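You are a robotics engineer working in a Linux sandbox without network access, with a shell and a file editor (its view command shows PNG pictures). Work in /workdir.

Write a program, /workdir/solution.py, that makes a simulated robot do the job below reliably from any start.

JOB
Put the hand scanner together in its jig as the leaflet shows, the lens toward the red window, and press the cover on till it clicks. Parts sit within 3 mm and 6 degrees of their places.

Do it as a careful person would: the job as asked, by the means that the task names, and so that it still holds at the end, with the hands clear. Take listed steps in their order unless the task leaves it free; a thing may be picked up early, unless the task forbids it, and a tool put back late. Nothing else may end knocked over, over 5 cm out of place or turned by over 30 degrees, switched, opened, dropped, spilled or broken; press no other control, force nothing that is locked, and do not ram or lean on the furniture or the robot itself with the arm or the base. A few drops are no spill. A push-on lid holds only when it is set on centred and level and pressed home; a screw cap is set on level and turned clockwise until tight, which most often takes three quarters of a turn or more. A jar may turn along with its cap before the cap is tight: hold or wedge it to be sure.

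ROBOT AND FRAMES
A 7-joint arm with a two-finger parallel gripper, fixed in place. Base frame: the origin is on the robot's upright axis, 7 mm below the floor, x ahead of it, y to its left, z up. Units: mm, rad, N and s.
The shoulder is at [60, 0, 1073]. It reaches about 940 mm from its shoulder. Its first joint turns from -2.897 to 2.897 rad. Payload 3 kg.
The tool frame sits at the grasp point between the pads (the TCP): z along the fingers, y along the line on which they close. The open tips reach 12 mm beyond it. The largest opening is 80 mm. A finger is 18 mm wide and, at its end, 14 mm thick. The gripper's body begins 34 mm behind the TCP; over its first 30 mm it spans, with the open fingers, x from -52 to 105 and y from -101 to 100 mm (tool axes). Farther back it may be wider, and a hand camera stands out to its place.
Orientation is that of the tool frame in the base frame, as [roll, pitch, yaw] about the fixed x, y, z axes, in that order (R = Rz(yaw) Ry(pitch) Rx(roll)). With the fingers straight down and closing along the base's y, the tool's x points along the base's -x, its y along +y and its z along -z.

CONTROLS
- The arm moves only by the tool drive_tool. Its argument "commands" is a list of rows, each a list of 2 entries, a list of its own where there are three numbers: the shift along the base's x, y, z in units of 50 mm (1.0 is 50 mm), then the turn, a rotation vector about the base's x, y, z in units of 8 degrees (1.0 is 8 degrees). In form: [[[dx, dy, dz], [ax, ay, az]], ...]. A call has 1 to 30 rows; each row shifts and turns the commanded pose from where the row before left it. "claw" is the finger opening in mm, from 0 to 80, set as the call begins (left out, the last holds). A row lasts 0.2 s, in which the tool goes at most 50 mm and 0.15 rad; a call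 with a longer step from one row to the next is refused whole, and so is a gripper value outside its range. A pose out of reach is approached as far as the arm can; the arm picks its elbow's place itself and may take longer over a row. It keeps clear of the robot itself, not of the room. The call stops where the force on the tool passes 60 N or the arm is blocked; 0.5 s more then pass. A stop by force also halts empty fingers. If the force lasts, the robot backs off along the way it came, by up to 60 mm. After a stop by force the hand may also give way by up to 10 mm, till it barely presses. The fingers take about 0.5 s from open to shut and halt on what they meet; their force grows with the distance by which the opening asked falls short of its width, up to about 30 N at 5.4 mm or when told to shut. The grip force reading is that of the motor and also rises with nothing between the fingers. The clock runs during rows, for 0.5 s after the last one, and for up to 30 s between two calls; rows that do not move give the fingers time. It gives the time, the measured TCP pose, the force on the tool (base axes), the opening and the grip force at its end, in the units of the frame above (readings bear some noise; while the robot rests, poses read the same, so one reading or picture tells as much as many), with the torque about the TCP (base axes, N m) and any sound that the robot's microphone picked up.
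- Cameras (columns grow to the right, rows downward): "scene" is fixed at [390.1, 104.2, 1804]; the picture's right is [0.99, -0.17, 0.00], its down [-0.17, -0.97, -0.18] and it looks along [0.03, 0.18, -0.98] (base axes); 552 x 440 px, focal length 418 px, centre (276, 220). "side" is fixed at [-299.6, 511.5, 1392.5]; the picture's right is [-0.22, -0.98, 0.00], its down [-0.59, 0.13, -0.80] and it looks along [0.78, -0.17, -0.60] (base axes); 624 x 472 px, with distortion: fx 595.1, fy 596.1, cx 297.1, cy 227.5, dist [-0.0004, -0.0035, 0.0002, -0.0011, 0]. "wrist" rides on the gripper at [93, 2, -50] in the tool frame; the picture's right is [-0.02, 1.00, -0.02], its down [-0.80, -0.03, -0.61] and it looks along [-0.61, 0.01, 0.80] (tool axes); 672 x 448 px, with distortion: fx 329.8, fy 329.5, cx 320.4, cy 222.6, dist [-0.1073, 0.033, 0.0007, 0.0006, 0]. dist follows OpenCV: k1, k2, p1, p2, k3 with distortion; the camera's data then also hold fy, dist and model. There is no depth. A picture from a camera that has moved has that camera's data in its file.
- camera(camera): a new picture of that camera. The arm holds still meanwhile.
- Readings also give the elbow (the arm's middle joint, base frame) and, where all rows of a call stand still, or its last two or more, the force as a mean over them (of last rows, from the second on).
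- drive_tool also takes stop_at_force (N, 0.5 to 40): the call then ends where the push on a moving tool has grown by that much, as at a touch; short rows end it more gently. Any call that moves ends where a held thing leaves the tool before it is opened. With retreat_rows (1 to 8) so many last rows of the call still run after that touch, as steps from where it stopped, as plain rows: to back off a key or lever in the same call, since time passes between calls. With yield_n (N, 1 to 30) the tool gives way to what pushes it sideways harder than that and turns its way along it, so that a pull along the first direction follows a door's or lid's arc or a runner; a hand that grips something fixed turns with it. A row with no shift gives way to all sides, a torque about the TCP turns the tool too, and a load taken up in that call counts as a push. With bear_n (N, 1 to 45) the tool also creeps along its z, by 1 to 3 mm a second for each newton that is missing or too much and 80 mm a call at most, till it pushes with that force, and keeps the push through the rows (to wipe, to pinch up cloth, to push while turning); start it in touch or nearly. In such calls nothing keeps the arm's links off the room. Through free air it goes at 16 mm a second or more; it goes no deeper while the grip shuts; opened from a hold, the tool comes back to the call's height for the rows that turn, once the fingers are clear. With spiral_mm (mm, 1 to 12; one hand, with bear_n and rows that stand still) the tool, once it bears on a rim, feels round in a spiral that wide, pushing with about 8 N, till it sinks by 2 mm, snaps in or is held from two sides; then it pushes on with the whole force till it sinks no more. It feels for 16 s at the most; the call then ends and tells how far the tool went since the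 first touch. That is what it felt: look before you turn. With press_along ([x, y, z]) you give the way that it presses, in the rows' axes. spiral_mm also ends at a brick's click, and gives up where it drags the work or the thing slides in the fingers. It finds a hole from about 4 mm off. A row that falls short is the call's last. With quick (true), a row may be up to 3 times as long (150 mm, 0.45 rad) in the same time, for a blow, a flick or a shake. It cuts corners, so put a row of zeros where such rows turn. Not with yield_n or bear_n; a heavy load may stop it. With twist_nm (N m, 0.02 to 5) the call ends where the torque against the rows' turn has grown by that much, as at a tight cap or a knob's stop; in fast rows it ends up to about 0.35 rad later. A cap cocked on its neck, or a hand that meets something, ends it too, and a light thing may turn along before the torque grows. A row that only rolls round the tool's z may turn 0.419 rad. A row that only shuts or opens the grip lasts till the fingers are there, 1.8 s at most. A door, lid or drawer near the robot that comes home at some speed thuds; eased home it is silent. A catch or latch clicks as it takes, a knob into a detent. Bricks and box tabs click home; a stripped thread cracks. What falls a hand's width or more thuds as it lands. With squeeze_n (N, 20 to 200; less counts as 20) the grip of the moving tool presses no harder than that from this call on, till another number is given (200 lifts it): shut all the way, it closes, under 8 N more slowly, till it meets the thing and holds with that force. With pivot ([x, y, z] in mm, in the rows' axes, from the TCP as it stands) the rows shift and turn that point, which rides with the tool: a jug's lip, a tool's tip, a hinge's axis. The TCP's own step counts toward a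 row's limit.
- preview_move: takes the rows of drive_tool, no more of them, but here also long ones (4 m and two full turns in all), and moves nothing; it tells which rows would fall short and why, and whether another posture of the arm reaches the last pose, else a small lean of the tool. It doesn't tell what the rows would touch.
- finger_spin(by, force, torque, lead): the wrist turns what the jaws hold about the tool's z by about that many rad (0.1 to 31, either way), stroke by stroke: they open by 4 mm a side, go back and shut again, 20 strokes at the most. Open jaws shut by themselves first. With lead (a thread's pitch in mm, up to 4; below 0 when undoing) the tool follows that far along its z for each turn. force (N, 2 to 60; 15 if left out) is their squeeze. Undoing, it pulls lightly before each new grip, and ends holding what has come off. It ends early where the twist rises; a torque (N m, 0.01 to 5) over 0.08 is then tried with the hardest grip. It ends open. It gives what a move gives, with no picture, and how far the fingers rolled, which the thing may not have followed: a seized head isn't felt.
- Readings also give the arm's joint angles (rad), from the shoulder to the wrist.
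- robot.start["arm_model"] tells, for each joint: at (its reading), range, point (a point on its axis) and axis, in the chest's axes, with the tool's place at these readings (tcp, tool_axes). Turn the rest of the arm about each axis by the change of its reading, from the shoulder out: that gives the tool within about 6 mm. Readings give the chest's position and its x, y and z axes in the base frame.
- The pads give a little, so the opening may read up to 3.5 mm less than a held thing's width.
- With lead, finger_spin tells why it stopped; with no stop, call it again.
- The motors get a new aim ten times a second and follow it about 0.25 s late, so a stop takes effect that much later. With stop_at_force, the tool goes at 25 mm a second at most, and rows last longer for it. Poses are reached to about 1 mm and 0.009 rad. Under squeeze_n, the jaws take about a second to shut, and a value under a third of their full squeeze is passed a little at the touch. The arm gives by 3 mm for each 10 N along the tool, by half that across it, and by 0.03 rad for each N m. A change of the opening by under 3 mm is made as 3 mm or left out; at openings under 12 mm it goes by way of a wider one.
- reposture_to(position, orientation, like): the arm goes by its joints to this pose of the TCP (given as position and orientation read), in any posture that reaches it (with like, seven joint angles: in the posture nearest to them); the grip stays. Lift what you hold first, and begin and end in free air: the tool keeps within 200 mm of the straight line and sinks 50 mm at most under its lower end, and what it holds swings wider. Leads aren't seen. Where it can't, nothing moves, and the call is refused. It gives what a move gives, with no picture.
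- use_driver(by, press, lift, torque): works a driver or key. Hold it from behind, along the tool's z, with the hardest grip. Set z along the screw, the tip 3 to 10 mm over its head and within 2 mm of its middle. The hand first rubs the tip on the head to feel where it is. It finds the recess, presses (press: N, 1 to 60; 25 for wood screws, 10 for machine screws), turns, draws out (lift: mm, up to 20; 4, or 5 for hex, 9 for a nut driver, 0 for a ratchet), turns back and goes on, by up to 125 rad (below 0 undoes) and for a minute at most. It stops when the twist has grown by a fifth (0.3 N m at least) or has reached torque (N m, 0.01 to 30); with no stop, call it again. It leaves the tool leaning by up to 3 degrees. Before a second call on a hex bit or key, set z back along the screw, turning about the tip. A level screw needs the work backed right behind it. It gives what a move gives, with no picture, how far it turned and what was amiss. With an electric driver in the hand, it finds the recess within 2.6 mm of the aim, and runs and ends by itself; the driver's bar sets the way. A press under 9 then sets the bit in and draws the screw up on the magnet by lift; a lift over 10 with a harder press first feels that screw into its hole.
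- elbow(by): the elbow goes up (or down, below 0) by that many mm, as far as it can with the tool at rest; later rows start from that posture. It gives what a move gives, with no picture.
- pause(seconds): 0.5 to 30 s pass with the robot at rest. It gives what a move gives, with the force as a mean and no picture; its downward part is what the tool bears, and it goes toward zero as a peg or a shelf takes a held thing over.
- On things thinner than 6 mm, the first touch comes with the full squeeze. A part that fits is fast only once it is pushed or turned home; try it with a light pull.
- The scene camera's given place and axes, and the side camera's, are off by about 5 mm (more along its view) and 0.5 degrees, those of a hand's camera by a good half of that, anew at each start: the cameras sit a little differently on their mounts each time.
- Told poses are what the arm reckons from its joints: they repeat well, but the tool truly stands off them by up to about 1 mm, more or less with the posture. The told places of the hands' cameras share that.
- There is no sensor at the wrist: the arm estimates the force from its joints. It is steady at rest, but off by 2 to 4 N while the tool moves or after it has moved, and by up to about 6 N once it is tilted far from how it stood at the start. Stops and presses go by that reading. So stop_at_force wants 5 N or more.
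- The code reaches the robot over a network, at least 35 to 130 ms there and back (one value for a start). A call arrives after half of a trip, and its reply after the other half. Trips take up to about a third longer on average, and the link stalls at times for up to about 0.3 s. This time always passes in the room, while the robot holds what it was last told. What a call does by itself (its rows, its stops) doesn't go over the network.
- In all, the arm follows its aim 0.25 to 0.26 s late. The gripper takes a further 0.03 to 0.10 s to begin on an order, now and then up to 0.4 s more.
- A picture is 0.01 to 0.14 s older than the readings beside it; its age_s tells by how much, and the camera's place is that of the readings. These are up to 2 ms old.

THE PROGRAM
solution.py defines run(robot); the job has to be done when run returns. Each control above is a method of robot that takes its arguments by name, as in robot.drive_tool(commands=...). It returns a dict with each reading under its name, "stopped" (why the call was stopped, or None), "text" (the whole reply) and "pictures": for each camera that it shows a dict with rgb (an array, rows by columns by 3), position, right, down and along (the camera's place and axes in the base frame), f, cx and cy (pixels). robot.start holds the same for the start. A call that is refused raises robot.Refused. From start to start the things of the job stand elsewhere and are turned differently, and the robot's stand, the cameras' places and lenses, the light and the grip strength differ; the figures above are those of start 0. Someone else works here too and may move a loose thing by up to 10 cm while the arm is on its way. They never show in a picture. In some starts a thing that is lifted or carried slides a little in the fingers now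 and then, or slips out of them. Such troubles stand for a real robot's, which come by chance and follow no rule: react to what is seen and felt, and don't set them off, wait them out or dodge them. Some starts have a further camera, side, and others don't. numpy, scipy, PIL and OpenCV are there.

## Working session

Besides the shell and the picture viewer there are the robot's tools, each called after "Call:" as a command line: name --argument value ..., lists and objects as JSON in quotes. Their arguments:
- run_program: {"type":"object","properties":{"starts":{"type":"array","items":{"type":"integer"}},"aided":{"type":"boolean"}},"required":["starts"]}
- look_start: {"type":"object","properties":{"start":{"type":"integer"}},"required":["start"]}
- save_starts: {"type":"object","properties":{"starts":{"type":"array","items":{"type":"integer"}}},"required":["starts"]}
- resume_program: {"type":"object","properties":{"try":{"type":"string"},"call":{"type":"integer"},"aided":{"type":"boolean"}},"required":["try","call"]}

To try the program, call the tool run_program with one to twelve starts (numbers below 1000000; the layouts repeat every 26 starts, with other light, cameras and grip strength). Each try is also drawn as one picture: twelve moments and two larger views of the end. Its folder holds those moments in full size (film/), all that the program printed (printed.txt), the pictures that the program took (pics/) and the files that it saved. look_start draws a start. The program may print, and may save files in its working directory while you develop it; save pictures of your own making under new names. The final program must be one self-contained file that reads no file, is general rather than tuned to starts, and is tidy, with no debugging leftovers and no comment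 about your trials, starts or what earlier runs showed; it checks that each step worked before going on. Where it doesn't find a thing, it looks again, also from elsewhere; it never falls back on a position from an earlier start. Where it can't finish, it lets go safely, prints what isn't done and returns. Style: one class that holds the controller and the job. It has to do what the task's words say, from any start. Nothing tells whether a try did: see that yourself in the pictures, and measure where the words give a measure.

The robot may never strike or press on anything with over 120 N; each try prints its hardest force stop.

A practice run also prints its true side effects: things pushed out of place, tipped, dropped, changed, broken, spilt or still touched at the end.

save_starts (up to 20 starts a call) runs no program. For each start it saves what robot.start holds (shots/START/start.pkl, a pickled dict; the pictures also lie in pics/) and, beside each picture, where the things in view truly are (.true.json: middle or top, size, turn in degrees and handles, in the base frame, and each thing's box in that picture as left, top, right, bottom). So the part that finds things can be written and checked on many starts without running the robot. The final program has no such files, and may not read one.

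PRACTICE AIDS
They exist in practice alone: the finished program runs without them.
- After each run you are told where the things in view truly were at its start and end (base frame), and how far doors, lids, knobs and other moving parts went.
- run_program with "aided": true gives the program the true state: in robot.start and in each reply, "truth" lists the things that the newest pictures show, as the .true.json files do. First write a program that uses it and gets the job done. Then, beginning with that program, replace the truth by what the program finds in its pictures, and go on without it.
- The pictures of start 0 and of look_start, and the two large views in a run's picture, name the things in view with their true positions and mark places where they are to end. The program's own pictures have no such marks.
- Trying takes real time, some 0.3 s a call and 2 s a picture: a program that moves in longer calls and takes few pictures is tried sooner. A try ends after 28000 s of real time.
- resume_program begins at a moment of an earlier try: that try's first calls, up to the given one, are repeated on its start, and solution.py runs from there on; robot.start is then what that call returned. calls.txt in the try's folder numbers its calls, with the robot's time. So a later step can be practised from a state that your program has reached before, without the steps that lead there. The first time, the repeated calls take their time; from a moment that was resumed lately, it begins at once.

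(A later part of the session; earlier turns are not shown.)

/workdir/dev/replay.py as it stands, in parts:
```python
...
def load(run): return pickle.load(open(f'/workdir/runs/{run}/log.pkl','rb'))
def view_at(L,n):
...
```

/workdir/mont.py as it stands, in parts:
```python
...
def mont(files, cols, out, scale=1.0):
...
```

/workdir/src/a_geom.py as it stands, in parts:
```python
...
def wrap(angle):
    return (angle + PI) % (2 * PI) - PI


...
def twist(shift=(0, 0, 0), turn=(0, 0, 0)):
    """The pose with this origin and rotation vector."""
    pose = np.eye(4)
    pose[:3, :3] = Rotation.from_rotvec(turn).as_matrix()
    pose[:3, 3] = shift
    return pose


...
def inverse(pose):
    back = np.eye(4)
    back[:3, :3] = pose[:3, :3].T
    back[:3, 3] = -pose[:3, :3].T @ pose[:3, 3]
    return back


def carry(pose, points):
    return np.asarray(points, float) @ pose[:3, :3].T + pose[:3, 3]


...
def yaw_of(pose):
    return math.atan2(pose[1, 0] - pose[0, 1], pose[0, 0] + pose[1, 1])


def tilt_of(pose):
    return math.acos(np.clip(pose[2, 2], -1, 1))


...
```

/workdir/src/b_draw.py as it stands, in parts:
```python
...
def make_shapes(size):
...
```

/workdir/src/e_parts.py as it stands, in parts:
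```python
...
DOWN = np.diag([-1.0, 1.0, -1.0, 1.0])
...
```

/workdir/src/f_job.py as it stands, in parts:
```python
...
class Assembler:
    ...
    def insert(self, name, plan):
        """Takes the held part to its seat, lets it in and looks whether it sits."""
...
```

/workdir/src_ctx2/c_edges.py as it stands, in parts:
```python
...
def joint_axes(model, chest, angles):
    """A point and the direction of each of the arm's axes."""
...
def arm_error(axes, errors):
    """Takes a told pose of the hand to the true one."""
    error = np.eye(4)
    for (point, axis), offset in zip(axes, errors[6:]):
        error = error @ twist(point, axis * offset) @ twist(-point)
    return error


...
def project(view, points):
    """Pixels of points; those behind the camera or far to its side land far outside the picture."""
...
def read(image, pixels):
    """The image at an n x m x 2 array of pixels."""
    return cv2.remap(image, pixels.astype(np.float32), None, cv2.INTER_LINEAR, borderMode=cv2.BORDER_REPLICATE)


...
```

```bash
cd /workdir/dev; export OMP_NUM_THREADS=1 OPENBLAS_NUM_THREADS=1; cat see.py; cat replay.py; python3 see.py 023_start37 140 164 parts
```

```text
# see.py RUN [first last] [full]: overlays of the fits
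import sys,pickle,glob,cv2,numpy as np
sys.path.insert(0,'/workdir'); from mont import mont
L=pickle.load(open(glob.glob(f'/workdir/runs/{sys.argv[1]}/log.pkl')[0],'rb')); a,b=(map(int,sys.argv[2:4]) if len(sys.argv)>3 else (0,9999)); ims=[]
gam=lambda im:(255*(im/255.)**.6).astype(np.uint8)
if 'full' in sys.argv:
    for n,(c,k,o) in enumerate(L['calls'],1):
        if c=='camera' and a<=n<=b:
            im=gam(o['pictures'][k['camera']]['rgb'][:,:,::-1]).copy(); cv2.putText(im,str(n),(5,20),0,.7,(0,0,255),2); ims.append(im)
    mont(ims,min(3,len(ims)),'/workdir/v/a.png',.8 if len(ims)>2 else 1)
else:
  S=[x for x in L['shown'] if a<=x[0]<=b and (len(sys.argv)<5 or x[1] in sys.argv[4:])]; cols=min(len(S),4 if len(S)<=8 else 6); W=min(1560//cols,480)
  for n,name,pose,px in S:
    im=gam(L['calls'][n-1][2]['pictures']['wrist']['rgb'][:,:,::-1])
    if not len(px): continue
    lo=np.maximum(px.min(0)-20,0).astype(int); hi=(px.max(0)+20).astype(int); im=im[lo[1]:hi[1],lo[0]:hi[0]]; z=W/max(im.shape[:2])
    im=cv2.resize(im,None,fx=z,fy=z,interpolation=cv2.INTER_CUBIC)
    for q in (px-lo+.5)*z-.5: cv2.circle(im,tuple(np.round(q*8).astype(int).tolist()),4,(0,0,255),-1,cv2.LINE_AA,3)
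    cv2.putText(im,f'{n} {name}',(3,14),0,.5,(255,0,0),1); ims.append(im)
  mont(ims,cols,'/workdir/v/a.png')
import sys,pickle,os; sys.path.insert(0,'/workdir')
import solution
from solution import *
np.set_printoptions(precision=1,suppress=True,linewidth=150)
class End(BaseException): pass
class Tape:
    Refused=type('Refused',(Exception,),{})
    def __init__(s,L,last): s.L=L; s.start=L['start']; s.i=0; s.last=min(last,len(L['calls']))
    def __getattr__(s,name):
        def call(**k):
            if s.i>=s.last: raise End
            if name=='camera':
                while s.L['calls'][s.i][0]!='camera': s.i+=1
            elif s.L['calls'][s.i][0]=='camera': return [c for c in s.L['calls'][:s.i] if c[0]!='camera'][-1][2]
            s.i+=1; return s.L['calls'][s.i-1][2]
        return call
def replay(run,last,verbose=False,only=None):
    L=pickle.load(open(f'/workdir/runs/{run}/log.pkl','rb')); os.chdir('/tmp')
    spy=Spy(Tape(L,last)); a=DevAssembler(spy); a.shown=[]
    if verbose: spy.out=sys.stdout
    if only: only(a)
    try: a.work()
    except End: pass
    os.chdir('/workdir'); return a,L
def true_leaflet(L):
    t=[t for c in L['calls'][:9] for t in c[2]['truth'] if 'leaflet' in t['name']][0]
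    w,d,h=t['size']; return planar(*t['centre'],math.radians(t['yaw']))@planar(0,-d/2,-h/2),w,d,h
def load(run): return pickle.load(open(f'/workdir/runs/{run}/log.pkl','rb'))
def view_at(L,n):
    o=L['calls'][n-1][2]; v=make_view(o['pictures']['wrist']); v.rgb=o['pictures']['wrist']['rgb']; v.n=n
    d=[c for c in L['calls'][:n] if c[0]!='camera'][-1][2]; S=L['start']
    v.axes=joint_axes(S['arm_model'],twist(S['chest position']),d['joint angles']); v.pose=camera_pose(v,L['errors'])
    br=inverse(twist(S['position'],Rotation.from_euler('xyz',S['orientation']).as_rotvec()))@make_view(S['pictures']['wrist']).told
    v.tool=arm_error(v.axes,L['errors'])@v.told@inverse(br); v.screens=Assembler.fingers(v.tool,d['grip_width'],FINGER_VEIL)
    v.tones=cv2.cvtColor(np.float32(v.image/L['white']),cv2.COLOR_RGB2HSV); v.open=np.ones(v.image.shape[:2],bool)
    v.truth={NAMES.get(t['name'],t['name']):t for t in o.get('truth') or ()}
    return v
def cams(L): return [n for n,c in enumerate(L['calls'],1) if c[0]=='camera']
def patch(F):
    for S,_ in F.values(): vars(S).setdefault('name',''); S.centre=np.r_[S.middle,1]
def state(run,n):
    """An assembler with the poses as they were shown before call n."""
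    L=load(run); os.chdir('/tmp'); a=DevAssembler(Spy(Tape(L,0))); os.chdir('/workdir'); a.shown=[]
    a.jig,a.size,a.errors,a.white=L['jig'],L['size'],L['errors'],L['white']; a.shapes=make_shapes(a.size)
    a.fixtures=L.get('fixtures') or {'jig':(a.shapes['jig'],a.jig)}; a.bench=L.get('bench')
    patch(a.fixtures)
    for m,name,pose,_ in L['shown']:
        if m<n: a.poses[name]=pose
    for c in L['calls'][:n]: a.robot.see(c[2])
    return a,LTraceback (most recent call last):
  File "/workdir/dev/see.py", line 12, in <module>
    S=[x for x in L['shown'] if a<=x[0]<=b and (len(sys.argv)<5 or x[1] in sys.argv[4:])]; cols=min(len(S),4 if len(S)<=8 else 6); W=min(1560//cols,480)
                                                                                                                                         ~~~~^^~~~~
ZeroDivisionError: integer division or modulo by zero
```

```bash
cd /workdir/dev; export OMP_NUM_THREADS=1 OPENBLAS_NUM_THREADS=1; python3 see.py 023_start37 140 164 board
```

```text
(no output)
```

View /workdir/v/a.png

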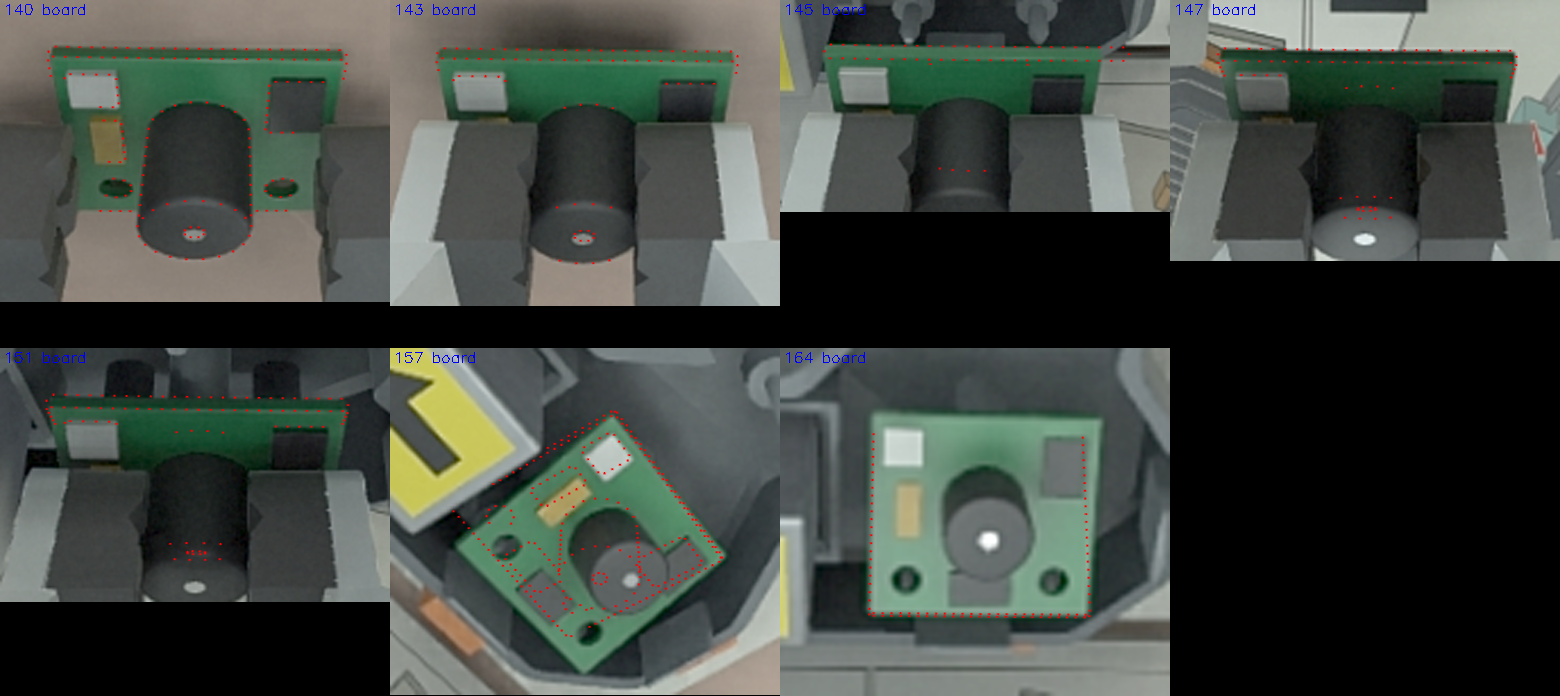

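```bash
cd /workdir; sed -n 1,200p src/c_edges.py
```

```text
# ---------------------------------------------------------------------------------- pictures

def make_view(picture):
    told = np.eye(4)
    axes = np.array([picture['right'], picture['down'], picture['along']], float).T
    told[:3, :3] = Rotation.from_matrix(axes).as_matrix()
    told[:3, 3] = picture['position']
    lens = np.array([[picture['f'], 0, picture['cx']],
                     [0, picture.get('fy', picture['f']), picture['cy']], [0, 0, 1.0]])
    return Record(image=cv2.GaussianBlur(picture['rgb'].astype(np.float32), (0, 0), 0.6), told=told,
                  pose=told, lens=lens, bend=np.array(picture.get('dist', np.zeros(5)), float), screens=[])


def joint_axes(model, chest, angles):
    """A point and the direction of each of the arm's axes."""
    motion, axes = chest, []
    for point, axis, at, angle in zip(np.array(model['point']), unit(np.array(model['axis'])), model['at'], angles):
        axes.append((carry(motion, point), motion[:3, :3] @ axis))
        motion = motion @ twist(point, axis * (angle - at)) @ twist(-point)
    return axes


def arm_error(axes, errors):
    """Takes a told pose of the hand to the true one."""
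    error = np.eye(4)
    for (point, axis), offset in zip(axes, errors[6:]):
        error = error @ twist(point, axis * offset) @ twist(-point)
    return error


def camera_pose(view, errors):
    """The wrist camera's true pose. The errors are its shift and turn on its bracket, and what
    each of the seven joints reads too little."""
    return arm_error(view.axes, errors) @ view.told @ twist(errors[:3], errors[3:6])


def project(view, points):
    """Pixels of points; those behind the camera or far to its side land far outside the picture."""
    local = (np.asarray(points, float) - view.pose[:3, 3]) @ view.pose[:3, :3]
    depth = np.maximum(local[..., 2], 1e-3)
    x, y = local[..., 0] / depth, local[..., 1] / depth
    k1, k2, p1, p2, k3 = view.bend
    r = np.minimum(x * x + y * y, 4.0)
    gain = 1 + r * (k1 + r * (k2 + r * k3))
    x, y = np.clip(x, -9, 9), np.clip(y, -9, 9)
    u = x * gain + 2 * p1 * x * y + p2 * (r + 2 * x * x)
    v = y * gain + 2 * p2 * x * y + p1 * (r + 2 * y * y)
    return np.stack([view.lens[0, 0] * u + view.lens[0, 2], view.lens[1, 1] * v + view.lens[1, 2]], -1)


def sight_lines(view, pixels):
    flat = cv2.undistortPointsIter(np.asarray(pixels, float).reshape(-1, 1, 2), view.lens, view.bend,
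                                   None, None, (3, 30, 1e-8)).reshape(-1, 2)
    return unit(np.c_[flat, np.ones(len(flat))]) @ view.pose[:3, :3].T


def on_level(view, pixels, z):
    rays, eye = sight_lines(view, pixels), view.pose[:3, 3]
    return eye + rays * ((z - eye[2]) / np.minimum(rays[:, 2:], -1e-3))


def in_picture(view, pixels, margin=3):
    rows, columns = view.image.shape[:2]
    return ((pixels >= margin) & (pixels <= [columns - 1 - margin, rows - 1 - margin])).all(-1)


def read(image, pixels):
    """The image at an n x m x 2 array of pixels."""
    return cv2.remap(image, pixels.astype(np.float32), None, cv2.INTER_LINEAR, borderMode=cv2.BORDER_REPLICATE)


def silhouette(view, blocks, pose):
    mask = np.zeros(view.image.shape[:2], np.uint8)
    for block in blocks:
        pixels = np.round(project(view, carry(pose, block)) * 8).astype(np.int32)
        cv2.fillConvexPoly(mask, cv2.convexHull(pixels), 1, shift=3)
    return mask > 0


def plan_view(view, image, frame, half, step):
    """An image of a view redrawn as a map of the level plane round a frame's origin, at so many
    mm a pixel."""
    eye = carry(inverse(frame), view.pose[:3, 3])
    xs, ys = np.arange(-half[0], half[0], step), np.arange(half[1], -half[1], -step)
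    pixels = project(view, carry(frame, np.stack(np.meshgrid(xs, ys, [0]), -1)[:, :, 0]))
    lens = np.array([[eye[2], 0, eye[0] + half[0]], [0, eye[2], half[1] - eye[1]], [0, 0, step]]) / step
    return Record(image=read(image.astype(np.float32), pixels), seen=in_picture(view, pixels), lens=lens,
                  pose=frame @ twist(eye, (PI, 0, 0)), bend=np.zeros(5))


# ------------------------------------------------------------------------------ edge fitting

def seen_edges(view, shape, pose, others=()):
    """The edge points of a shape that show in a view, each with its pixel, the way across the
    edge there, and the pixels it goes that way for each mm that the point moves."""
    eye = view.pose[:3, 3]
    toward = unit(carry(inverse(pose), eye) - shape.points)
    left, right = (toward * shape.left).sum(1), (toward * shape.right).sum(1)
    index = np.flatnonzero((left * right < 0) | (shape.sharp & (np.minimum(left, right) > 0.12)))
    index = index[in_picture(view, project(view, carry(pose, shape.points[index])))]
    for screen, place in [(shape, pose), *view.screens, *others]:
        index = index[~hidden_by(screen, place, eye, carry(pose, shape.points[index]))]
    points = carry(pose, shape.points[index])
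    pixels = project(view, points)
    slopes = np.stack([project(view, points + 0.1 * axis) - pixels for axis in np.eye(3)], -1) * 10
    along = np.einsum('nij,nj->ni', slopes, shape.tangents[index] @ pose[:3, :3].T)
    across = unit(along)[:, ::-1] * [1, -1]
    return Record(view=view, points=points, pixels=pixels, across=across,
                  index=index,  # DEV
                  weight=np.minimum(np.linalg.norm(along, axis=1) / 2, 1),
                  pull=np.einsum('ni,nij->nj', across, slopes))


def edge_profiles(edges, reach):
    """How much of an edge, from 0 to 1, lies at each half pixel across each edge point, and
    exactly where."""
    steps = np.arange(-2 * reach - 2, 2 * reach + 3) / 2
    line = edges.pixels[:, None] + steps[None, :, None] * edges.across[:, None]
    along = (edges.across[:, ::-1] * [1, -1])[:, None]
    colour = sum(read(edges.view.image, line + side * along) for side in (-1.3, 0, 1.3)) / 3
    change = colour[:, 2:] - colour[:, :-2]
    grey = change.mean(2)
    slope = np.sqrt(grey ** 2 + 4 * ((change - grey[..., None]) ** 2).mean(2))
    slope = ndimage.gaussian_filter1d(slope, 0.8, axis=1)
    before, here, after = slope[:, :-2], slope[:, 1:-1], slope[:, 2:]
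    contrast = here / (colour[:, 2:-2].mean(2) + 25)
    rival = ndimage.maximum_filter1d(here, 11, axis=1)
    peak = (here > before) & (here >= after) & (here > 0.3 * rival)
    strength = peak * contrast ** 2 / (contrast ** 2 + 0.025 ** 2) * (0.7 + 0.3 * np.minimum(contrast / 0.15, 1))
    exact = steps[2:-2] + 0.25 * np.clip((after - before) / np.maximum(2 * here - before - after, 1e-6), -1, 1)
    return strength, exact


def nearest_edges(edges, spread):
    """For each edge point, how far off the likeliest edge in the picture is, and its strength."""
    strength, exact = edge_profiles(edges, math.ceil(2 * spread) + 1)
    best = (strength * np.exp(-0.5 * (exact / spread) ** 2)).argmax(1)
    rows = np.arange(len(best))
    return exact[rows, best], strength[rows, best]


def twist_rows(edges, origin):
    return np.c_[edges.pull, np.cross(edges.points - origin, edges.pull)]


def edges_in(views, shape, pose, others):
    found = [seen_edges(view, shape, pose, others) for view in views]
    return [edges for edges in found if len(edges.points) >= 5]


def best_nudge(views, shape, pose, nudges, others=(), blur=1.0):
    """The pose after that one of the small twists which lays most of the drawing on edges."""
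    score = np.zeros(len(nudges))
    for edges in edges_in(views, shape, pose, others):
        moves = twist_rows(edges, pose[:3, 3])
        keep = slice(None, None, 1 + len(moves) // 350)
        offsets = moves[keep].astype(np.float32) @ nudges.T.astype(np.float32)
        reach = int(min(np.abs(offsets).max() + 2, 60))
        strength = edge_profiles(edges, reach)[0][keep] * edges.weight[keep, None]
        strength = ndimage.gaussian_filter1d(strength, 2 * blur, axis=1, mode='constant')
        columns = np.clip(np.rint(2 * offsets).astype(int) + 2 * reach, 0, 4 * reach)
        score += np.take_along_axis(strength, columns, 1).sum(0)
    sizes = np.linalg.norm(nudges * np.repeat([1, shape.radius], 3), axis=1)
    best = nudges[((score + 1) * (1 - 0.005 * sizes)).argmax()]
    return nudged(pose, best[:3], best[3:])


def fit_pose(views, shape, pose, slack, others=(), prior=None, spreads=(2.5, 1.8, 1.2, 1.0, 0.8)):
    """Draws the pose onto the nearest edges. slack tells how far it is likely to be from the
    prior, along and about the base's axes. Gives the pose and the share of edges that match."""
    prior = pose if prior is None else prior
    stiffness = np.diag(1 / np.square(slack)) if np.ndim(slack) == 1 else np.linalg.inv(slack)
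    match = 0.0
    for spread in spreads:
        normal = stiffness.copy()
        drive = stiffness @ np.r_[prior[:3, 3] - pose[:3, 3], turn_between(pose, prior)]
        hits, total = 0.0, 8.0
        for edges in edges_in(views, shape, pose, others):
            offset, strength = nearest_edges(edges, spread)
            trust = edges.weight * strength / (1 + (offset / spread) ** 2) ** 2
            rows = twist_rows(edges, pose[:3, 3])
            normal += (rows.T * trust) @ rows
            drive += rows.T @ (trust * offset)
            hits += (edges.weight * strength * np.exp(-0.5 * offset ** 2)).sum()
            total += edges.weight.sum()
        step = np.linalg.solve(normal, drive)
        pose, match = nudged(pose, step[:3], step[3:]), hits / total
    return pose, match
```

```bash
cd /workdir; sed -n 1,312p src/e_parts.py | sed -n '60,312p'
```

```text
        frame = jig @ planar(*bench.mean(0), shape.blocks[0][:, 2].max())
        plan = plan_view(view, np.log(view.image + 15), frame, np.ptp(bench, axis=0) / 2, 1.5)
        length, width = np.rint(shape.half[:2] / 1.5).astype(int)
        score = 1.0
        for axis, reach, span in ((0, width, length), (1, length, width)):
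            change = np.minimum(np.abs(np.gradient(plan.image, axis=axis)).max(2), 0.05)
            change -= np.minimum(np.abs(np.gradient(plan.image, axis=1 - axis)).max(2), 0.05)
            lines = np.maximum(ndimage.uniform_filter1d(change * plan.seen, 2 * span, 1 - axis), 0.002)
            score = score * np.roll(lines, reach, axis) * np.roll(lines, -reach, axis)
        row, column = np.unravel_index(score.argmax(), score.shape)
        pose = planar(*on_level(plan, (column, row), frame[2, 3])[0, :2], jig[2, 3], yaw_of(jig))
        found.append(fit_pose([view], shape, pose, [2, 2, 0.1, 1e-4, 1e-4, 0.01]))
    return max(found, key=lambda fit: fit[1])


# Hue range in degrees and least saturation, with the jig's plate taken as white: as a rule, and
# where glare or what lies behind pales the colour.
COLOURS = {'module': [(38, 68, 0.55), (40, 68, 0.4)], 'window': [(-25, 19, 0.5), (-30, 24, 0.42)],
           'board': [(120, 168, 0.4), (90, 170, 0.2)], 'trigger': [(148, 195, 0.42), (145, 195, 0.3)],
           'battery': [(200, 240, 0.45), (200, 240, 0.33)]}
UPRIGHT, UPSIDE_DOWN = np.eye(4), twist(turn=(PI, 0, 0))
ON_SIDE = [twist(turn=(way * PI / 2, 0, 0)) for way in (1, -1)]
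ON_END = [twist(turn=(0, way * PI / 2, 0)) for way in (1, -1)]
ON_FLANK = [ON_SIDE[0] @ planar(yaw=math.radians(yaw)) for yaw in (0, -175, -97, 45)]
# The ways in which a part may lie, and those in which it may be set down on its way to upright.
RESTS = {**dict.fromkeys(('shell', 'cover'), [UPRIGHT, UPSIDE_DOWN]), 'window': [UPRIGHT, ON_END[0]],
         'module': [UPRIGHT, *ON_SIDE, *ON_END, UPSIDE_DOWN], 'trigger': [UPRIGHT, *ON_FLANK, UPSIDE_DOWN],
         'battery': [UPRIGHT, ON_END[0], ON_SIDE[0]],
         'board': [UPRIGHT, UPSIDE_DOWN, *(twist(turn=turn) for turn in ((2.11, 0, 0), (-2.3, 0, 0), (0, 2.26, 0), (0, -2.26, 0)))]}
HALF_WAY = {**dict.fromkeys(('shell', 'cover'), ON_SIDE), **dict.fromkeys(('module', 'battery'), ON_SIDE + ON_END),
            'window': ON_END, 'trigger': ON_FLANK[:3], 'board': RESTS['board'][2:]}
LYING, LEANING = [2, 2, 0.3, 0.004, 0.004, 0.1], [2, 2, 1.5, 0.015, 0.015, 0.1]
SITTING, ASKEW = [2, 2, 1, 0.001, 0.001, 0.02], [3, 3, 3, 0.1, 0.1, 0.1]


def paint_of(view, name, pale=True):
    """The pixels that have a part's colour."""
    hue, saturation, value = np.moveaxis(view.tones, 2, 0)
    if name not in COLOURS:
        return (saturation < 0.42) & ((value < 0.25) | ((np.abs(hue - 230) < 40) & (saturation > 0.04) & (value < 0.72)))
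    low, high, least = COLOURS[name][pale]
    return ((hue - low) % 360 < high - low) & (saturation > least) & (value > (0.35 if name == 'module' else 0.1))


def standing_out(view, others):
    """The pixels that differ from the surface about them, and show none of the known things."""
    around = cv2.medianBlur(np.uint8(view.image), 151)
    mask = np.abs(np.log((view.image + 15) / (around + 15.0))).max(2) > 0.25
    for shape, pose in others:
        mask &= ~ndimage.binary_dilation(silhouette(view, shape.blocks[shape.name in ('jig', 'tray'):], pose), iterations=3)
    return mask


def paint_match(view, shape, pose, others=()):
    """The share of a part's coloured faces that show its colour; None where they are out of sight."""
    rows, columns = np.nonzero(silhouette(view, shape.painted, pose))
    keep = slice(None, None, 1 + len(rows) // 400)
    rows, columns, eye = rows[keep], columns[keep], view.pose[:3, 3]
    if len(rows) < 12 or not in_picture(view, project(view, carry(pose, shape.middle)), 20):
        return None
    distance = np.linalg.norm(carry(pose, np.vstack(shape.painted).mean(0)) - eye)
    points = eye + distance * sight_lines(view, np.c_[columns, rows])
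    seen = np.ones(len(points), bool)
    for screen, place in [*view.screens, *others]:
        seen &= ~hidden_by(screen, place, eye, points)
    return paint_of(view, shape.name)[rows, columns][seen].mean() if seen.mean() > 0.15 else None


def paint_share(views, shape, pose, others):
    shares = [paint_match(view, shape, pose, others) for view in views]
    return np.mean([share for share in shares if share is not None] or [0])


def spill(views, shape, pose):
    """How far a part's colour goes on beyond its outline, as it does on a larger thing."""
    shares = []
    for view in views if shape.name in ('module', 'board', 'battery', 'trigger') else ():
        beyond = ndimage.distance_transform_edt(~silhouette(view, shape.blocks, pose))
        if beyond.min() == 0:
            shares.append(paint_of(view, shape.name, False)[(beyond > 4) & (beyond < 9)].mean())
    return 1.5 * np.mean(shares or [0])


def standing(shape, rest, x, y, z, yaw):
    """The pose in which a part rests on one of its faces at height z with its middle over x, y."""
    pose = planar(yaw=yaw) @ rest
    return nudged(pose, np.r_[[x, y] - carry(pose, shape.middle)[:2], z + 0.5 - carry(pose, shape.corners)[:, 2].min()])


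def blobs_of(mask, convex):
    """The separate patches of a mask, if wanted each filled out to its convex hull."""
    labels, _ = ndimage.label(ndimage.binary_dilation(ndimage.binary_opening(mask, np.ones((2, 2))), iterations=3))
    labels *= mask
    for index in 1 + np.flatnonzero(np.bincount(labels.ravel())[1:] >= 20):
        blob = np.uint8(labels == index)
        yield cv2.fillConvexPoly(blob, cv2.convexHull(cv2.findNonZero(blob)), 1) if convex else blob


def guess_poses(view, shape, blocks, mask, floor):
    """Lays the outline of some blocks of a part, on each face and at each turn, over the patches of
    a mask. Gives the overlaps and poses. floor tells the height of the surface at a point."""
    small, guesses = shape.name in SMALL, []
    for blob in blobs_of(mask, small):
        rim = cv2.convexHull(cv2.findNonZero(blob))
        spots = on_level(view, rim, floor(view.pose[:3, 3]) + shape.middle[2])
        middle, half = (spots.min(0) + spots.max(0)) / 2, np.ptp(spots, axis=0)[:2] / 2
        if not 0.25 < np.linalg.norm(half) / shape.radius < (2.6 if small else 9):
            continue
        plan = plan_view(view, blob, planar(*middle), half + 2.2 * shape.radius, shape.radius / 24)
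        image = np.where(plan.seen, plan.image, np.float32(0 if small else 0.3))
        for rest in RESTS[shape.name]:
            overlaps, poses = [], []
            for yaw in np.arange(0, 2 * PI, PI / (12 if small else 24)):
                pose = standing(shape, rest, *middle[:2], floor(middle), yaw)
                inside = silhouette(plan, blocks, pose)
                around = cv2.dilate(np.uint8(inside), np.ones((1, 1) if small else (7, 7)))
                x, y, width, height = cv2.boundingRect(around)
                stencil = np.float32(2.0 * inside - around)[y:y + height + 1, x:x + width + 1]
                _, shared, _, corner = cv2.minMaxLoc(cv2.matchTemplate(image, stencil, cv2.TM_CCORR))
                start, end = on_level(plan, [(x, y), corner], carry(pose, np.vstack(blocks).mean(0))[2])
                overlaps.append(shared / (1 + inside.sum() + small * (image.sum() - shared)))
                poses.append(nudged(pose, end - start))
            peaks = overlaps >= np.maximum(ndimage.maximum_filter1d(overlaps, 3, mode='wrap'), 0.25)
            guesses += [(overlaps[i], poses[i]) for i in np.flatnonzero(peaks)]
    return sorted(guesses, key=lambda guess: 0.1 * (tilt_of(guess[1]) > 0.5) - guess[0])


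def flat_nudges(reach, turn):
    """Level shifts and turns up to these sizes."""
    shifts = np.linspace(-reach, reach, 13)
    return lattice(shifts, shifts, [0], [0], [0], np.linspace(-turn, turn, 9))


def turned_about(pose, point, *turns):
    """The pose after some turns about a point and axes of its own."""
    for turn in turns:
        pose = pose @ twist(point, turn) @ twist(-point)
    return pose


def toppled_from(shape, pose, last):
    """The window's pose, turned in its plane such that its foot is down, or else nearest to where it was."""
    return min((turned_about(pose, shape.middle, (i * PI / 2, 0, 0)) for i in range(4)),
               key=lambda pose: 100 * tilt_of(pose) + gap(pose, last)[0] - 60 * abs(pose[:3, 1] @ last[:3, 1]))


def short_of(shape, rest, start):
    """How far a part has to be turned toward a rest: squat ones tip over the last of the way."""
    spare = math.acos(np.clip(rest[2, :3] @ start[2, :3], -1, 1)) - 1.2
    tips = 0 < spare < {'trigger': 0.45, 'board': 1.15}.get(shape.name, 0)
    return rest @ twist(turn=unit(np.cross(start[2, :3], rest[2, :3])) * spare * tips)


def right_way_round(views, shape, pose, others):
    """Tries the turns in which a part has much the same outline. Gives the best pose and its match."""
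    rolls, spins = {'module': (4, 2), 'board': (1, 4)}.get(shape.name, (1, 1))
    poses = [turned_about(pose, shape.blocks[0].mean(0), (0, 2 * PI * roll / rolls, 0), (0, 0, 2 * PI * spin / spins))
             for roll in range(rolls) for spin in range(spins)]
    return max((fit_pose(views, shape, pose, LEANING, others, spreads=(2, 1.3, 1, 0.8)) for pose in poses),
               key=lambda fit: fit[1])


def label_up(views, shape, pose):
    """The battery's pose, turned over if its lettering stands on its head."""
    pose = turned_about(pose, shape.middle, (PI * (pose[2, 2] < 0), 0, 0))
    words, readings = np.zeros((44, 104), np.float32), []
    for row, first, last in ((27, 8, 50), (27, 56, 78), (27, 84, 96), (9, 13, 49), (9, 55, 91)):
        words[row:row + 11, first:last] = 1
    for view in views:
        side = np.sign(carry(inverse(pose), view.pose[:3, 3])[0])
        face = lattice([side * 10.15], np.arange(-14, 14, 0.5), side * np.arange(-29, 29, 0.5))[:, [0, 2, 1]]
        face = carry(pose, shape.middle + face * shape.half[1] / 35.2).reshape(56, -1, 3)
        picture = read(view.image[..., 0], project(view, face))
        readings.append([cv2.matchTemplate(picture, way, cv2.TM_CCOEFF_NORMED).max() for way in (words, cv2.flip(words, -1))])
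    up, down = max(readings, key=max)
    label_up.last = (up, down)  # DEV
    return turned_about(pose, shape.middle, (PI, 0, 0)) if down > max(up + 0.04, 0.6) else pose


def find_part(views, shape, seat, floor, others, by_colour=True):
    """The poses in which a part may sit in its seat or lie on the floor, each after its match."""
    pose, match = fit_pose(views, shape, best_nudge(views, shape, seat, flat_nudges(2, 0.03), others), LEANING, others)
    yield match + min(0, paint_share(views, shape, pose, others) - 0.5), pose
    for view, pale in itertools.product(views, range(1 + (by_colour and shape.name in COLOURS))):
        blocks, mask = (shape.painted, paint_of(view, shape.name, pale)) if by_colour else (shape.blocks, standing_out(view, others))
        fits = []
        for overlap, pose in guess_poses(view, shape, blocks, mask & view.open, floor)[:16 if shape.name in SMALL else 3]:
            nudges = flat_nudges((3 if by_colour else 6) + shape.radius / 25, 5 / shape.radius + 0.02)
            pose, match = fit_pose([view], shape, best_nudge([view], shape, pose, nudges, others), LYING, others)
            fits.append((match + 0.3 * overlap, overlap, pose))
        for _, overlap, pose in sorted(fits, key=lambda fit: -fit[0])[:2]:
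            pose, match = right_way_round(views, shape, fit_pose(views, shape, pose, LEANING, others)[0], others)
            yield match + 0.3 * (overlap - 0.75), pose


def paint_votes(views, name, points, others):
    """For each point, how many views show a part's colour there, less a penalty for those that show
    another. The module's label shows from one side only."""
    against, ballots = 0.4 if name == 'module' else 2.0, []
    for view in views:
        mask, pixels = paint_of(view, name), project(view, points)
        if name in ('module', 'board', 'battery'):
            mask = sum(blobs_of(mask, True), np.uint8(mask)) > 0
        ballots.append((view, pixels, ndimage.map_coordinates(mask, pixels.T[::-1], order=0)))
    likely = np.any([painted for _, _, painted in ballots], 0)
    votes = np.where(likely, 0, -against * len(views))
    for (view, pixels, painted), some in itertools.product(ballots, np.array_split(np.flatnonzero(likely), 40)):
        some = some[in_picture(view, pixels[some])]
        for shape, pose in [*view.screens, *others]:
            some = some[~hidden_by(shape, pose, view.pose[:3, 3], points[some])]
        votes[some] += np.where(painted[some], 1, -against)
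    return votes


def find_askew(views, shape, last, floor, others):
    """The poses in which a part may lie anyhow near where it last was, each after its match. A swarm of
    poses climbs into the space that shows its colour, and the best ones are drawn onto the edges."""
    def score(places, turns):
        spots = places[:, None] + body @ turns.transpose(0, 2, 1)
        return ndimage.map_coordinates(votes, ((spots - cells[0]) / step).T, order=1, cval=votes.min()).mean(0)

    small, chance = shape.name in SMALL, np.random.default_rng(len(views))
    step, reach, count = (2.5, 110, 900) if small else (5, 160, 300)
    x, y, _ = carry(last, shape.middle)
    axes = [np.arange(*span, step) for span in ((x - reach, x + reach), (y - reach, y + reach), (floor - step, floor + 95))]
    cells = lattice(*axes)
    votes = ndimage.gaussian_filter(paint_votes(views, shape.name, cells, others).reshape(*map(len, axes)), 0.6)
    body = np.vstack([chance.dirichlet(np.full(len(block), 0.7 / len(block)), 1 + 100 // len(shape.painted)) @ block
                      for block in shape.painted])
    centre, body = body.mean(0), body - body.mean(0)
    odds = np.exp(2 * ndimage.gaussian_filter(votes, 1).ravel())
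    places = cells[chance.choice(len(cells), count, p=odds / odds.sum())]
    turns = Rotation.from_rotvec(chance.normal(0, 1.2 if small else (0.1, 0.1, 0.5), (count, 3))).as_matrix() @ last[:3, :3]
    scores = score(places, turns)
    for stride in np.geomspace(3, 0.2, 250) * step:
        trial = (places + chance.normal(0, stride / 2, (count, 3)),
                 Rotation.from_rotvec(chance.normal(0, stride / shape.radius, (count, 3))).as_matrix() @ turns)
        gains = score(*trial) - scores
        places[gains > 0], turns[gains > 0], scores = trial[0][gains > 0], trial[1][gains > 0], scores + np.maximum(gains, 0)
    tried, scatter = [], chance.normal(0, np.repeat([1, 1.5 / shape.radius], 3), (3000, 6))
    for index in np.argsort(-scores):
        pose = twist(places[index], Rotation.from_matrix(turns[index]).as_rotvec()) @ twist(-centre)
        if len(tried) < 12 and all(np.abs(carry(pose - other, shape.corners)).max() > 3 * step for other in tried):
            tried.append(pose)
            for stride in step * np.array([1, 0.7, 0.4]):
                pose = best_nudge(views, shape, pose, stride * scatter, others, max(1, stride / 2))
            pose, match = right_way_round(views, shape, fit_pose(views, shape, pose, ASKEW, others)[0], others)
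            yield match + 0.3 * min(0, paint_share(views, shape, pose, others) - 0.6), pose


# ---------------------------------------------------------------------------- seats and grips

# Where each part sits, the shell in the jig and the others in the shell, and how far it sinks
```

```bash
cd /workdir/dev; export OMP_NUM_THREADS=1 OPENBLAS_NUM_THREADS=1; cat > mkheld.py <<'E'
# collects the held-part sequences of runs into held/*.pkl
from replay import *
import glob,re
os.makedirs('/workdir/dev/held',exist_ok=True)
for pat in sys.argv[1:]:
  for r in sorted(glob.glob(f'/workdir/runs/{pat}_start*')):
    run=os.path.basename(r)
    try: L=load(run)
    except Exception as e: print(run,e); continue
    say=open(r+'/say.txt').read().split('\n'); seqs=[]; cur=None
    shown={(n,name):pose for n,name,pose,_ in L['shown']}
    for l in say:
        w=l.split()
        if len(w)<3 or not w[0].isdigit(): continue
        n=int(w[0])
        if w[1]=='refit': last=(n,w[2])
        if w[1]=='grip': cur=dict(run=run,name=last[1],first=last[0],grip=n,ns=[]); seqs.append(cur)
        if w[1]=='held' and cur and w[2]==cur['name']: cur['ns'].append(n)
    out=[]
    for s in seqs:
        if not s['ns']: continue
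        name=s['name']; v0=view_at(L,s['first'])
        d=L['calls'][s['grip']-1][2]; S=L['start']; ax=joint_axes(S['arm_model'],twist(S['chest position']),d['joint angles'])
        tool=arm_error(ax,L['errors'])@twist(d['position'],Rotation.from_euler('xyz',d['orientation']).as_rotvec())
        s['pose']=inverse(tool)@shown[s['first'],name]; s['views']=[]
        poses={}
        for m,nm,pose,_ in L['shown']:
            if m<=s['first']: poses[nm]=pose
        poses.pop(name); s['poses']=poses; s['size']=L['size']; s['fixtures']={k:v[1] for k,v in L['fixtures'].items()}; s['white']=L['white']
        s['leaflet']=L['fixtures']['leaflet']
        for n in s['ns']:
            v=view_at(L,n); del v.image,v.tones,v.open; v.screens=[p for _,p in v.screens]; v.logged=shown[n,name]; s['views'].append(v)
        out.append(s)
    pickle.dump(out,open(f'/workdir/dev/held/{run}.pkl','wb'))
    for s in out:
        M=make_shapes(s['size'])[s['name']].middle if s is out[0] or True else 0
        rows=[]
        for v in s['views']:
            t=v.truth.get(s['name'])
            if not t: rows.append(None); continue
            rows.append((carry(inverse(v.tool),t['centre']),np.linalg.norm(carry(v.logged,M)-t['centre']),math.degrees(tilt_of(v.logged))-t['tilt'],v.n))
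        rows=[x for x in rows if x]
        if not rows: continue
        moved=max(np.linalg.norm(x[0]-carry(s['pose'],M)) for x in rows); err=max(x[1] for x in rows); te=max(abs(x[2]) for x in rows)
        if moved>2.5 or err>2.5 or te>4: print(run,s['name'],s['grip'],'moved',' '.join('%.1f'%np.linalg.norm(x[0]-carry(s['pose'],M)) for x in rows),'| err',' '.join('%.1f'%x[1] for x in rows),'| tilt',' '.join('%.0f'%x[2] for x in rows))
    print(run,len(out),file=sys.stderr,end='; ')
    del L
E
python3 mkheld.py 019 020 022 023 2>&1 | cut -c1-200
```

```text
019_start11 2; 019_start19 11; 019_start20 8; 019_start21 13; 019_start22 8; 019_start23 10; 019_start25 8; 019_start7 5; 019_start8 7; 020_start1 18; 020_start2 15; 022_start0 3; 022_start4 17; 023_s
019_start19 window 107 moved 1.2 1.1 1.5 1.3 | err 4.7 1.7 0.8 1.9 | tilt -1 -1 1 -1
019_start19 board 152 moved 2.7 | err 1.1 | tilt 2
019_start19 battery 201 moved 1.6 3.3 2.5 3.0 | err 0.9 1.5 1.5 1.9 | tilt 1 -1 0 0
019_start21 shell 33 moved 0.5 2.8 | err 0.8 1.2 | tilt 0 -2
019_start21 module 107 moved 2.9 | err 1.4 | tilt 1
019_start21 trigger 266 moved 3.5 | err 1.5 | tilt 0
019_start23 module 70 moved 1.0 2.5 2.9 2.4 | err 1.1 1.1 1.0 0.7 | tilt 0 -0 1 -1
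019_start23 cover 280 moved 1.4 3.2 2.7 2.6 3.3 2.8 3.1 2.6 2.5 2.6 | err 0.8 2.5 2.9 2.9 2.1 3.0 2.4 3.0 3.0 2.9 | tilt 0 -4 -5 -4 -4 -5 -4 -4 -5 -5
019_start25 window 107 moved 1.0 0.6 0.3 0.3 | err 1.2 0.9 0.9 4.0 | tilt -1 0 0 0
019_start25 board 131 moved 1.0 0.9 2.6 3.0 2.4 | err 0.8 0.7 1.6 0.1 0.5 | tilt 0 1 1 -3 3
019_start7 shell 33 moved 2.9 2.1 2.3 2.6 | err 0.6 0.4 0.5 1.1 | tilt 0 0 0 0
019_start7 window 128 moved 1.9 1.9 | err 0.6 0.6 | tilt -7 -1
019_start7 window 210 moved 37.8 | err 41.5 | tilt 6
020_start1 window 171 moved 0.9 0.5 | err 0.8 0.7 | tilt -0 -90
020_start1 window 199 moved 1.1 1.1 1.2 1.3 | err 0.9 1.4 0.8 1.1 | tilt -90 -90 -90 -90
020_start1 trigger 499 moved 1.7 0.8 | err 1.3 0.6 | tilt -6 -7
020_start2 window 139 moved 0.6 1.3 | err 0.9 1.1 | tilt -2 -90
020_start2 window 165 moved 1.0 0.6 0.6 0.8 | err 6.5 1.1 0.9 1.0 | tilt -90 -89 -90 -90
020_start2 battery 256 moved 3.0 2.0 | err 1.3 1.7 | tilt -0 -1
022_start0 module 79 moved 2.8 | err 1.3 | tilt 0
022_start4 cover 478 moved 1.2 2.2 | err 3.1 1.7 | tilt 4 -2
022_start4 cover 546 moved 1.7 2.5 2.7 2.3 | err 1.6 1.0 1.1 0.8 | tilt 0 0 0 0
023_start26 shell 35 moved 2.5 2.9 3.4 2.8 | err 1.5 0.9 1.4 0.8 | tilt 1 -1 -1 -1
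023_start26 module 60 moved 1.2 2.6 2.7 2.3 | err 0.9 0.7 1.2 0.9 | tilt 0 0 0 0
023_start26 board 110 moved 3.1 1.6 1.5 1.9 | err 1.3 1.7 1.6 0.9 | tilt 0 -0 0 -0
023_start26 trigger 189 moved 0.2 2.9 2.3 3.5 | err 0.7 1.6 0.7 1.3 | tilt 1 7 -0 0
023_start26 cover 220 moved 4.2 | err 1.6 | tilt 1
023_start27 window 92 moved 1.5 3.4 3.5 3.1 | err 3.6 0.5 0.8 0.6 | tilt 0 -1 -1 -1
023_start28 shell 35 moved 12.4 13.2 13.5 12.9 | err 1.1 1.1 1.5 1.1 | tilt 0 0 0 0
023_start28 board 123 moved 2.1 3.0 3.5 3.3 | err 1.3 0.9 1.5 1.2 | tilt 1 -0 -0 -1
023_start28 battery 147 moved 1.4 5.8 5.1 5.6 | err 1.4 1.6 1.4 1.7 | tilt 1 -0 1 0
023_start30 shell 35 moved 0.6 3.9 4.2 4.1 | err 0.5 1.5 1.0 1.0 | tilt 0 -1 0 -1
023_start30 module 171 moved 2.3 2.7 | err 0.8 1.0 | tilt -1 1
023_start30 module 196 moved 11.2 11.1 11.8 11.4 | err 0.8 0.4 1.0 0.5 | tilt 0 0 0 0
023_start30 window 222 moved 0.7 1.3 1.1 0.9 0.6 1.2 1.3 1.6 1.3 1.2 | err 7.6 5.8 5.6 4.9 5.3 5.4 5.6 5.6 6.1 5.9 | tilt -0 14 -13 -14 -16 -17 -18 -18 -18 -18
023_start30 window 279 moved 0.7 1.1 1.7 1.1 | err 6.5 0.9 0.9 0.6 | tilt 1 -0 -0 -1
023_start30 cover 420 moved 10.3 9.6 10.2 9.8 | err 0.7 0.1 0.9 0.7 | tilt 0 0 0 0
023_start32 module 60 moved 2.6 2.1 2.5 1.8 | err 1.0 0.5 0.8 0.3 | tilt 0 0 0 0
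023_start33 window 88 moved 2.7 1.9 1.4 1.3 | err 3.3 1.0 0.9 1.0 | tilt -0 -1 -0 0
023_start34 window 118 moved 1.5 0.8 0.6 0.1 | err 7.0 1.7 1.5 1.0 | tilt -0 0 0 0
023_start34 battery 166 moved 1.5 5.2 4.5 5.1 | err 1.6 1.4 1.0 1.3 | tilt 1 -0 0 0
023_start34 trigger 256 moved 1.9 19.6 | err 1.9 17.2 | tilt -1 -23
023_start34 trigger 283 moved 3.0 2.5 | err 2.3 1.1 | tilt 0 -0
023_start34 trigger 306 moved 2.5 0.8 1.1 0.9 | err 2.3 0.4 1.2 0.3 | tilt 2 -2 -1 -2
023_start34 cover 334 moved 2.3 2.4 2.5 2.3 | err 1.7 1.7 1.9 1.6 | tilt 0 0 0 0
023_start35 module 82 moved 1.6 3.1 2.7 3.1 | err 1.3 0.8 0.6 0.6 | tilt 1 -1 -0 -1
023_start35 window 109 moved 0.7 1.8 2.1 2.2 1.7 | err 0.8 17.2 33.4 28.8 44.4 | tilt 0 12 26 -25 -13
023_start35 window 147 moved 0.5 1.1 1.3 2.1 | err 0.7 1.1 5.8 13.9 | tilt -13 -90 -77 -73
023_start35 window 183 moved 1.0 1.6 1.5 1.6 | err 4.6 1.3 1.3 1.1 | tilt -90 -90 -90 -90
023_start35 battery 370 moved 3.1 2.2 | err 1.7 1.8 | tilt -0 -1
023_start36 trigger 200 moved 1.9 1.9 1.5 1.5 | err 2.3 2.0 2.4 2.7 | tilt 2 1 -1 -0
023_start37 board 141 moved 1.4 0.8 1.0 1.2 | err 1.1 9.7 6.0 6.2 | tilt 0 41 -19 -17
```

```bash
cd /workdir/dev; export OMP_NUM_THREADS=1 OPENBLAS_NUM_THREADS=1; cat > hv.py <<'E'
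from replay import *
import glob
sys.path.insert(0,'/workdir'); from mont import mont
ims=[]
for f in sorted(glob.glob('/workdir/dev/held/*.pkl')):
    for s in pickle.load(open(f,'rb')):
        S=make_shapes(s['size'])[s['name']] if False else None
        key=f"{s['run'].replace('_start','_')}:{s['grip']}"
        if key in sys.argv[1:]:
            S=make_shapes(s['size'])[s['name']]
            for v in s['views'][:4]:
                px=project(v,carry(v.tool@s['pose'],S.corners)); lo=np.maximum(px.min(0)-25,0).astype(int); hi=(px.max(0)+25).astype(int)
                im=(255*(v.rgb[lo[1]:hi[1],lo[0]:hi[0],::-1]/255.)**.7).astype(np.uint8); z=380/max(im.shape[:2]); im=cv2.resize(im,None,fx=z,fy=z,interpolation=cv2.INTER_CUBIC)
                cv2.putText(im,str(v.n),(2,12),0,.45,(255,0,0),1); ims.append(im)
mont(ims,int(os.environ.get('C',8)),'/workdir/v/a.png')
E
python3 hv.py 023_30:222 023_35:109 023_34:118 023_27:92
cat > hs.py <<'E'
from replay import *
import glob
for f in sorted(glob.glob('/workdir/dev/held/*.pkl')):
    sh=None
    for s in pickle.load(open(f,'rb')):
        sh=sh or make_shapes(s['size']); M=sh[s['name']].middle; prev=carry(s['pose'],M)
        for v in s['views']:
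            t=v.truth.get(s['name'])
            if not t: continue
            c=carry(inverse(v.tool),t['centre'])
            if np.linalg.norm(c-prev)>3.3: print(s['run'],s['name'],v.n,c-prev,'tilt tool',round(math.degrees(tilt_of(v.tool@DOWN))),'part',t['tilt'],round(math.degrees(tilt_of(v.tool@s['pose']))), round(math.degrees(wrap(yaw_of(v.tool@s['pose'])-math.radians(t['yaw'])))))
            prev=c
E
python3 hs.py
```

```text
019_start19 module 86 [0.8 0.2 5.4] tilt tool 1 part 2 1 0
019_start21 trigger 269 [ 0.4 -3.4 -0.3] tilt tool 31 part 90 90 1
019_start7 window 213 [-5.3 -0.8 37.5] tilt tool 0 part 90 90 -175
023_start26 cover 222 [-0.1  4.2  0.2] tilt tool 1 part 0 0 -1
023_start28 shell 37 [ 1.4 -0.8 12.3] tilt tool 0 part 0 0 0
023_start28 battery 152 [0.4 0.3 5.7] tilt tool 9 part 1 1 180
023_start30 shell 40 [-0.1 -0.4  3.8] tilt tool 1 part 3 1 0
023_start30 module 198 [ 0.7 -1.9 11. ] tilt tool 0 part 0 0 1
023_start30 cover 422 [-0.  -0.6 10.3] tilt tool 0 part 0 0 1
023_start34 battery 172 [-1.2 -2.1  4.4] tilt tool 1 part 2 1 -180
023_start34 trigger 262 [10.2  0.5 17.8] tilt tool 48 part 58 22 -36
```

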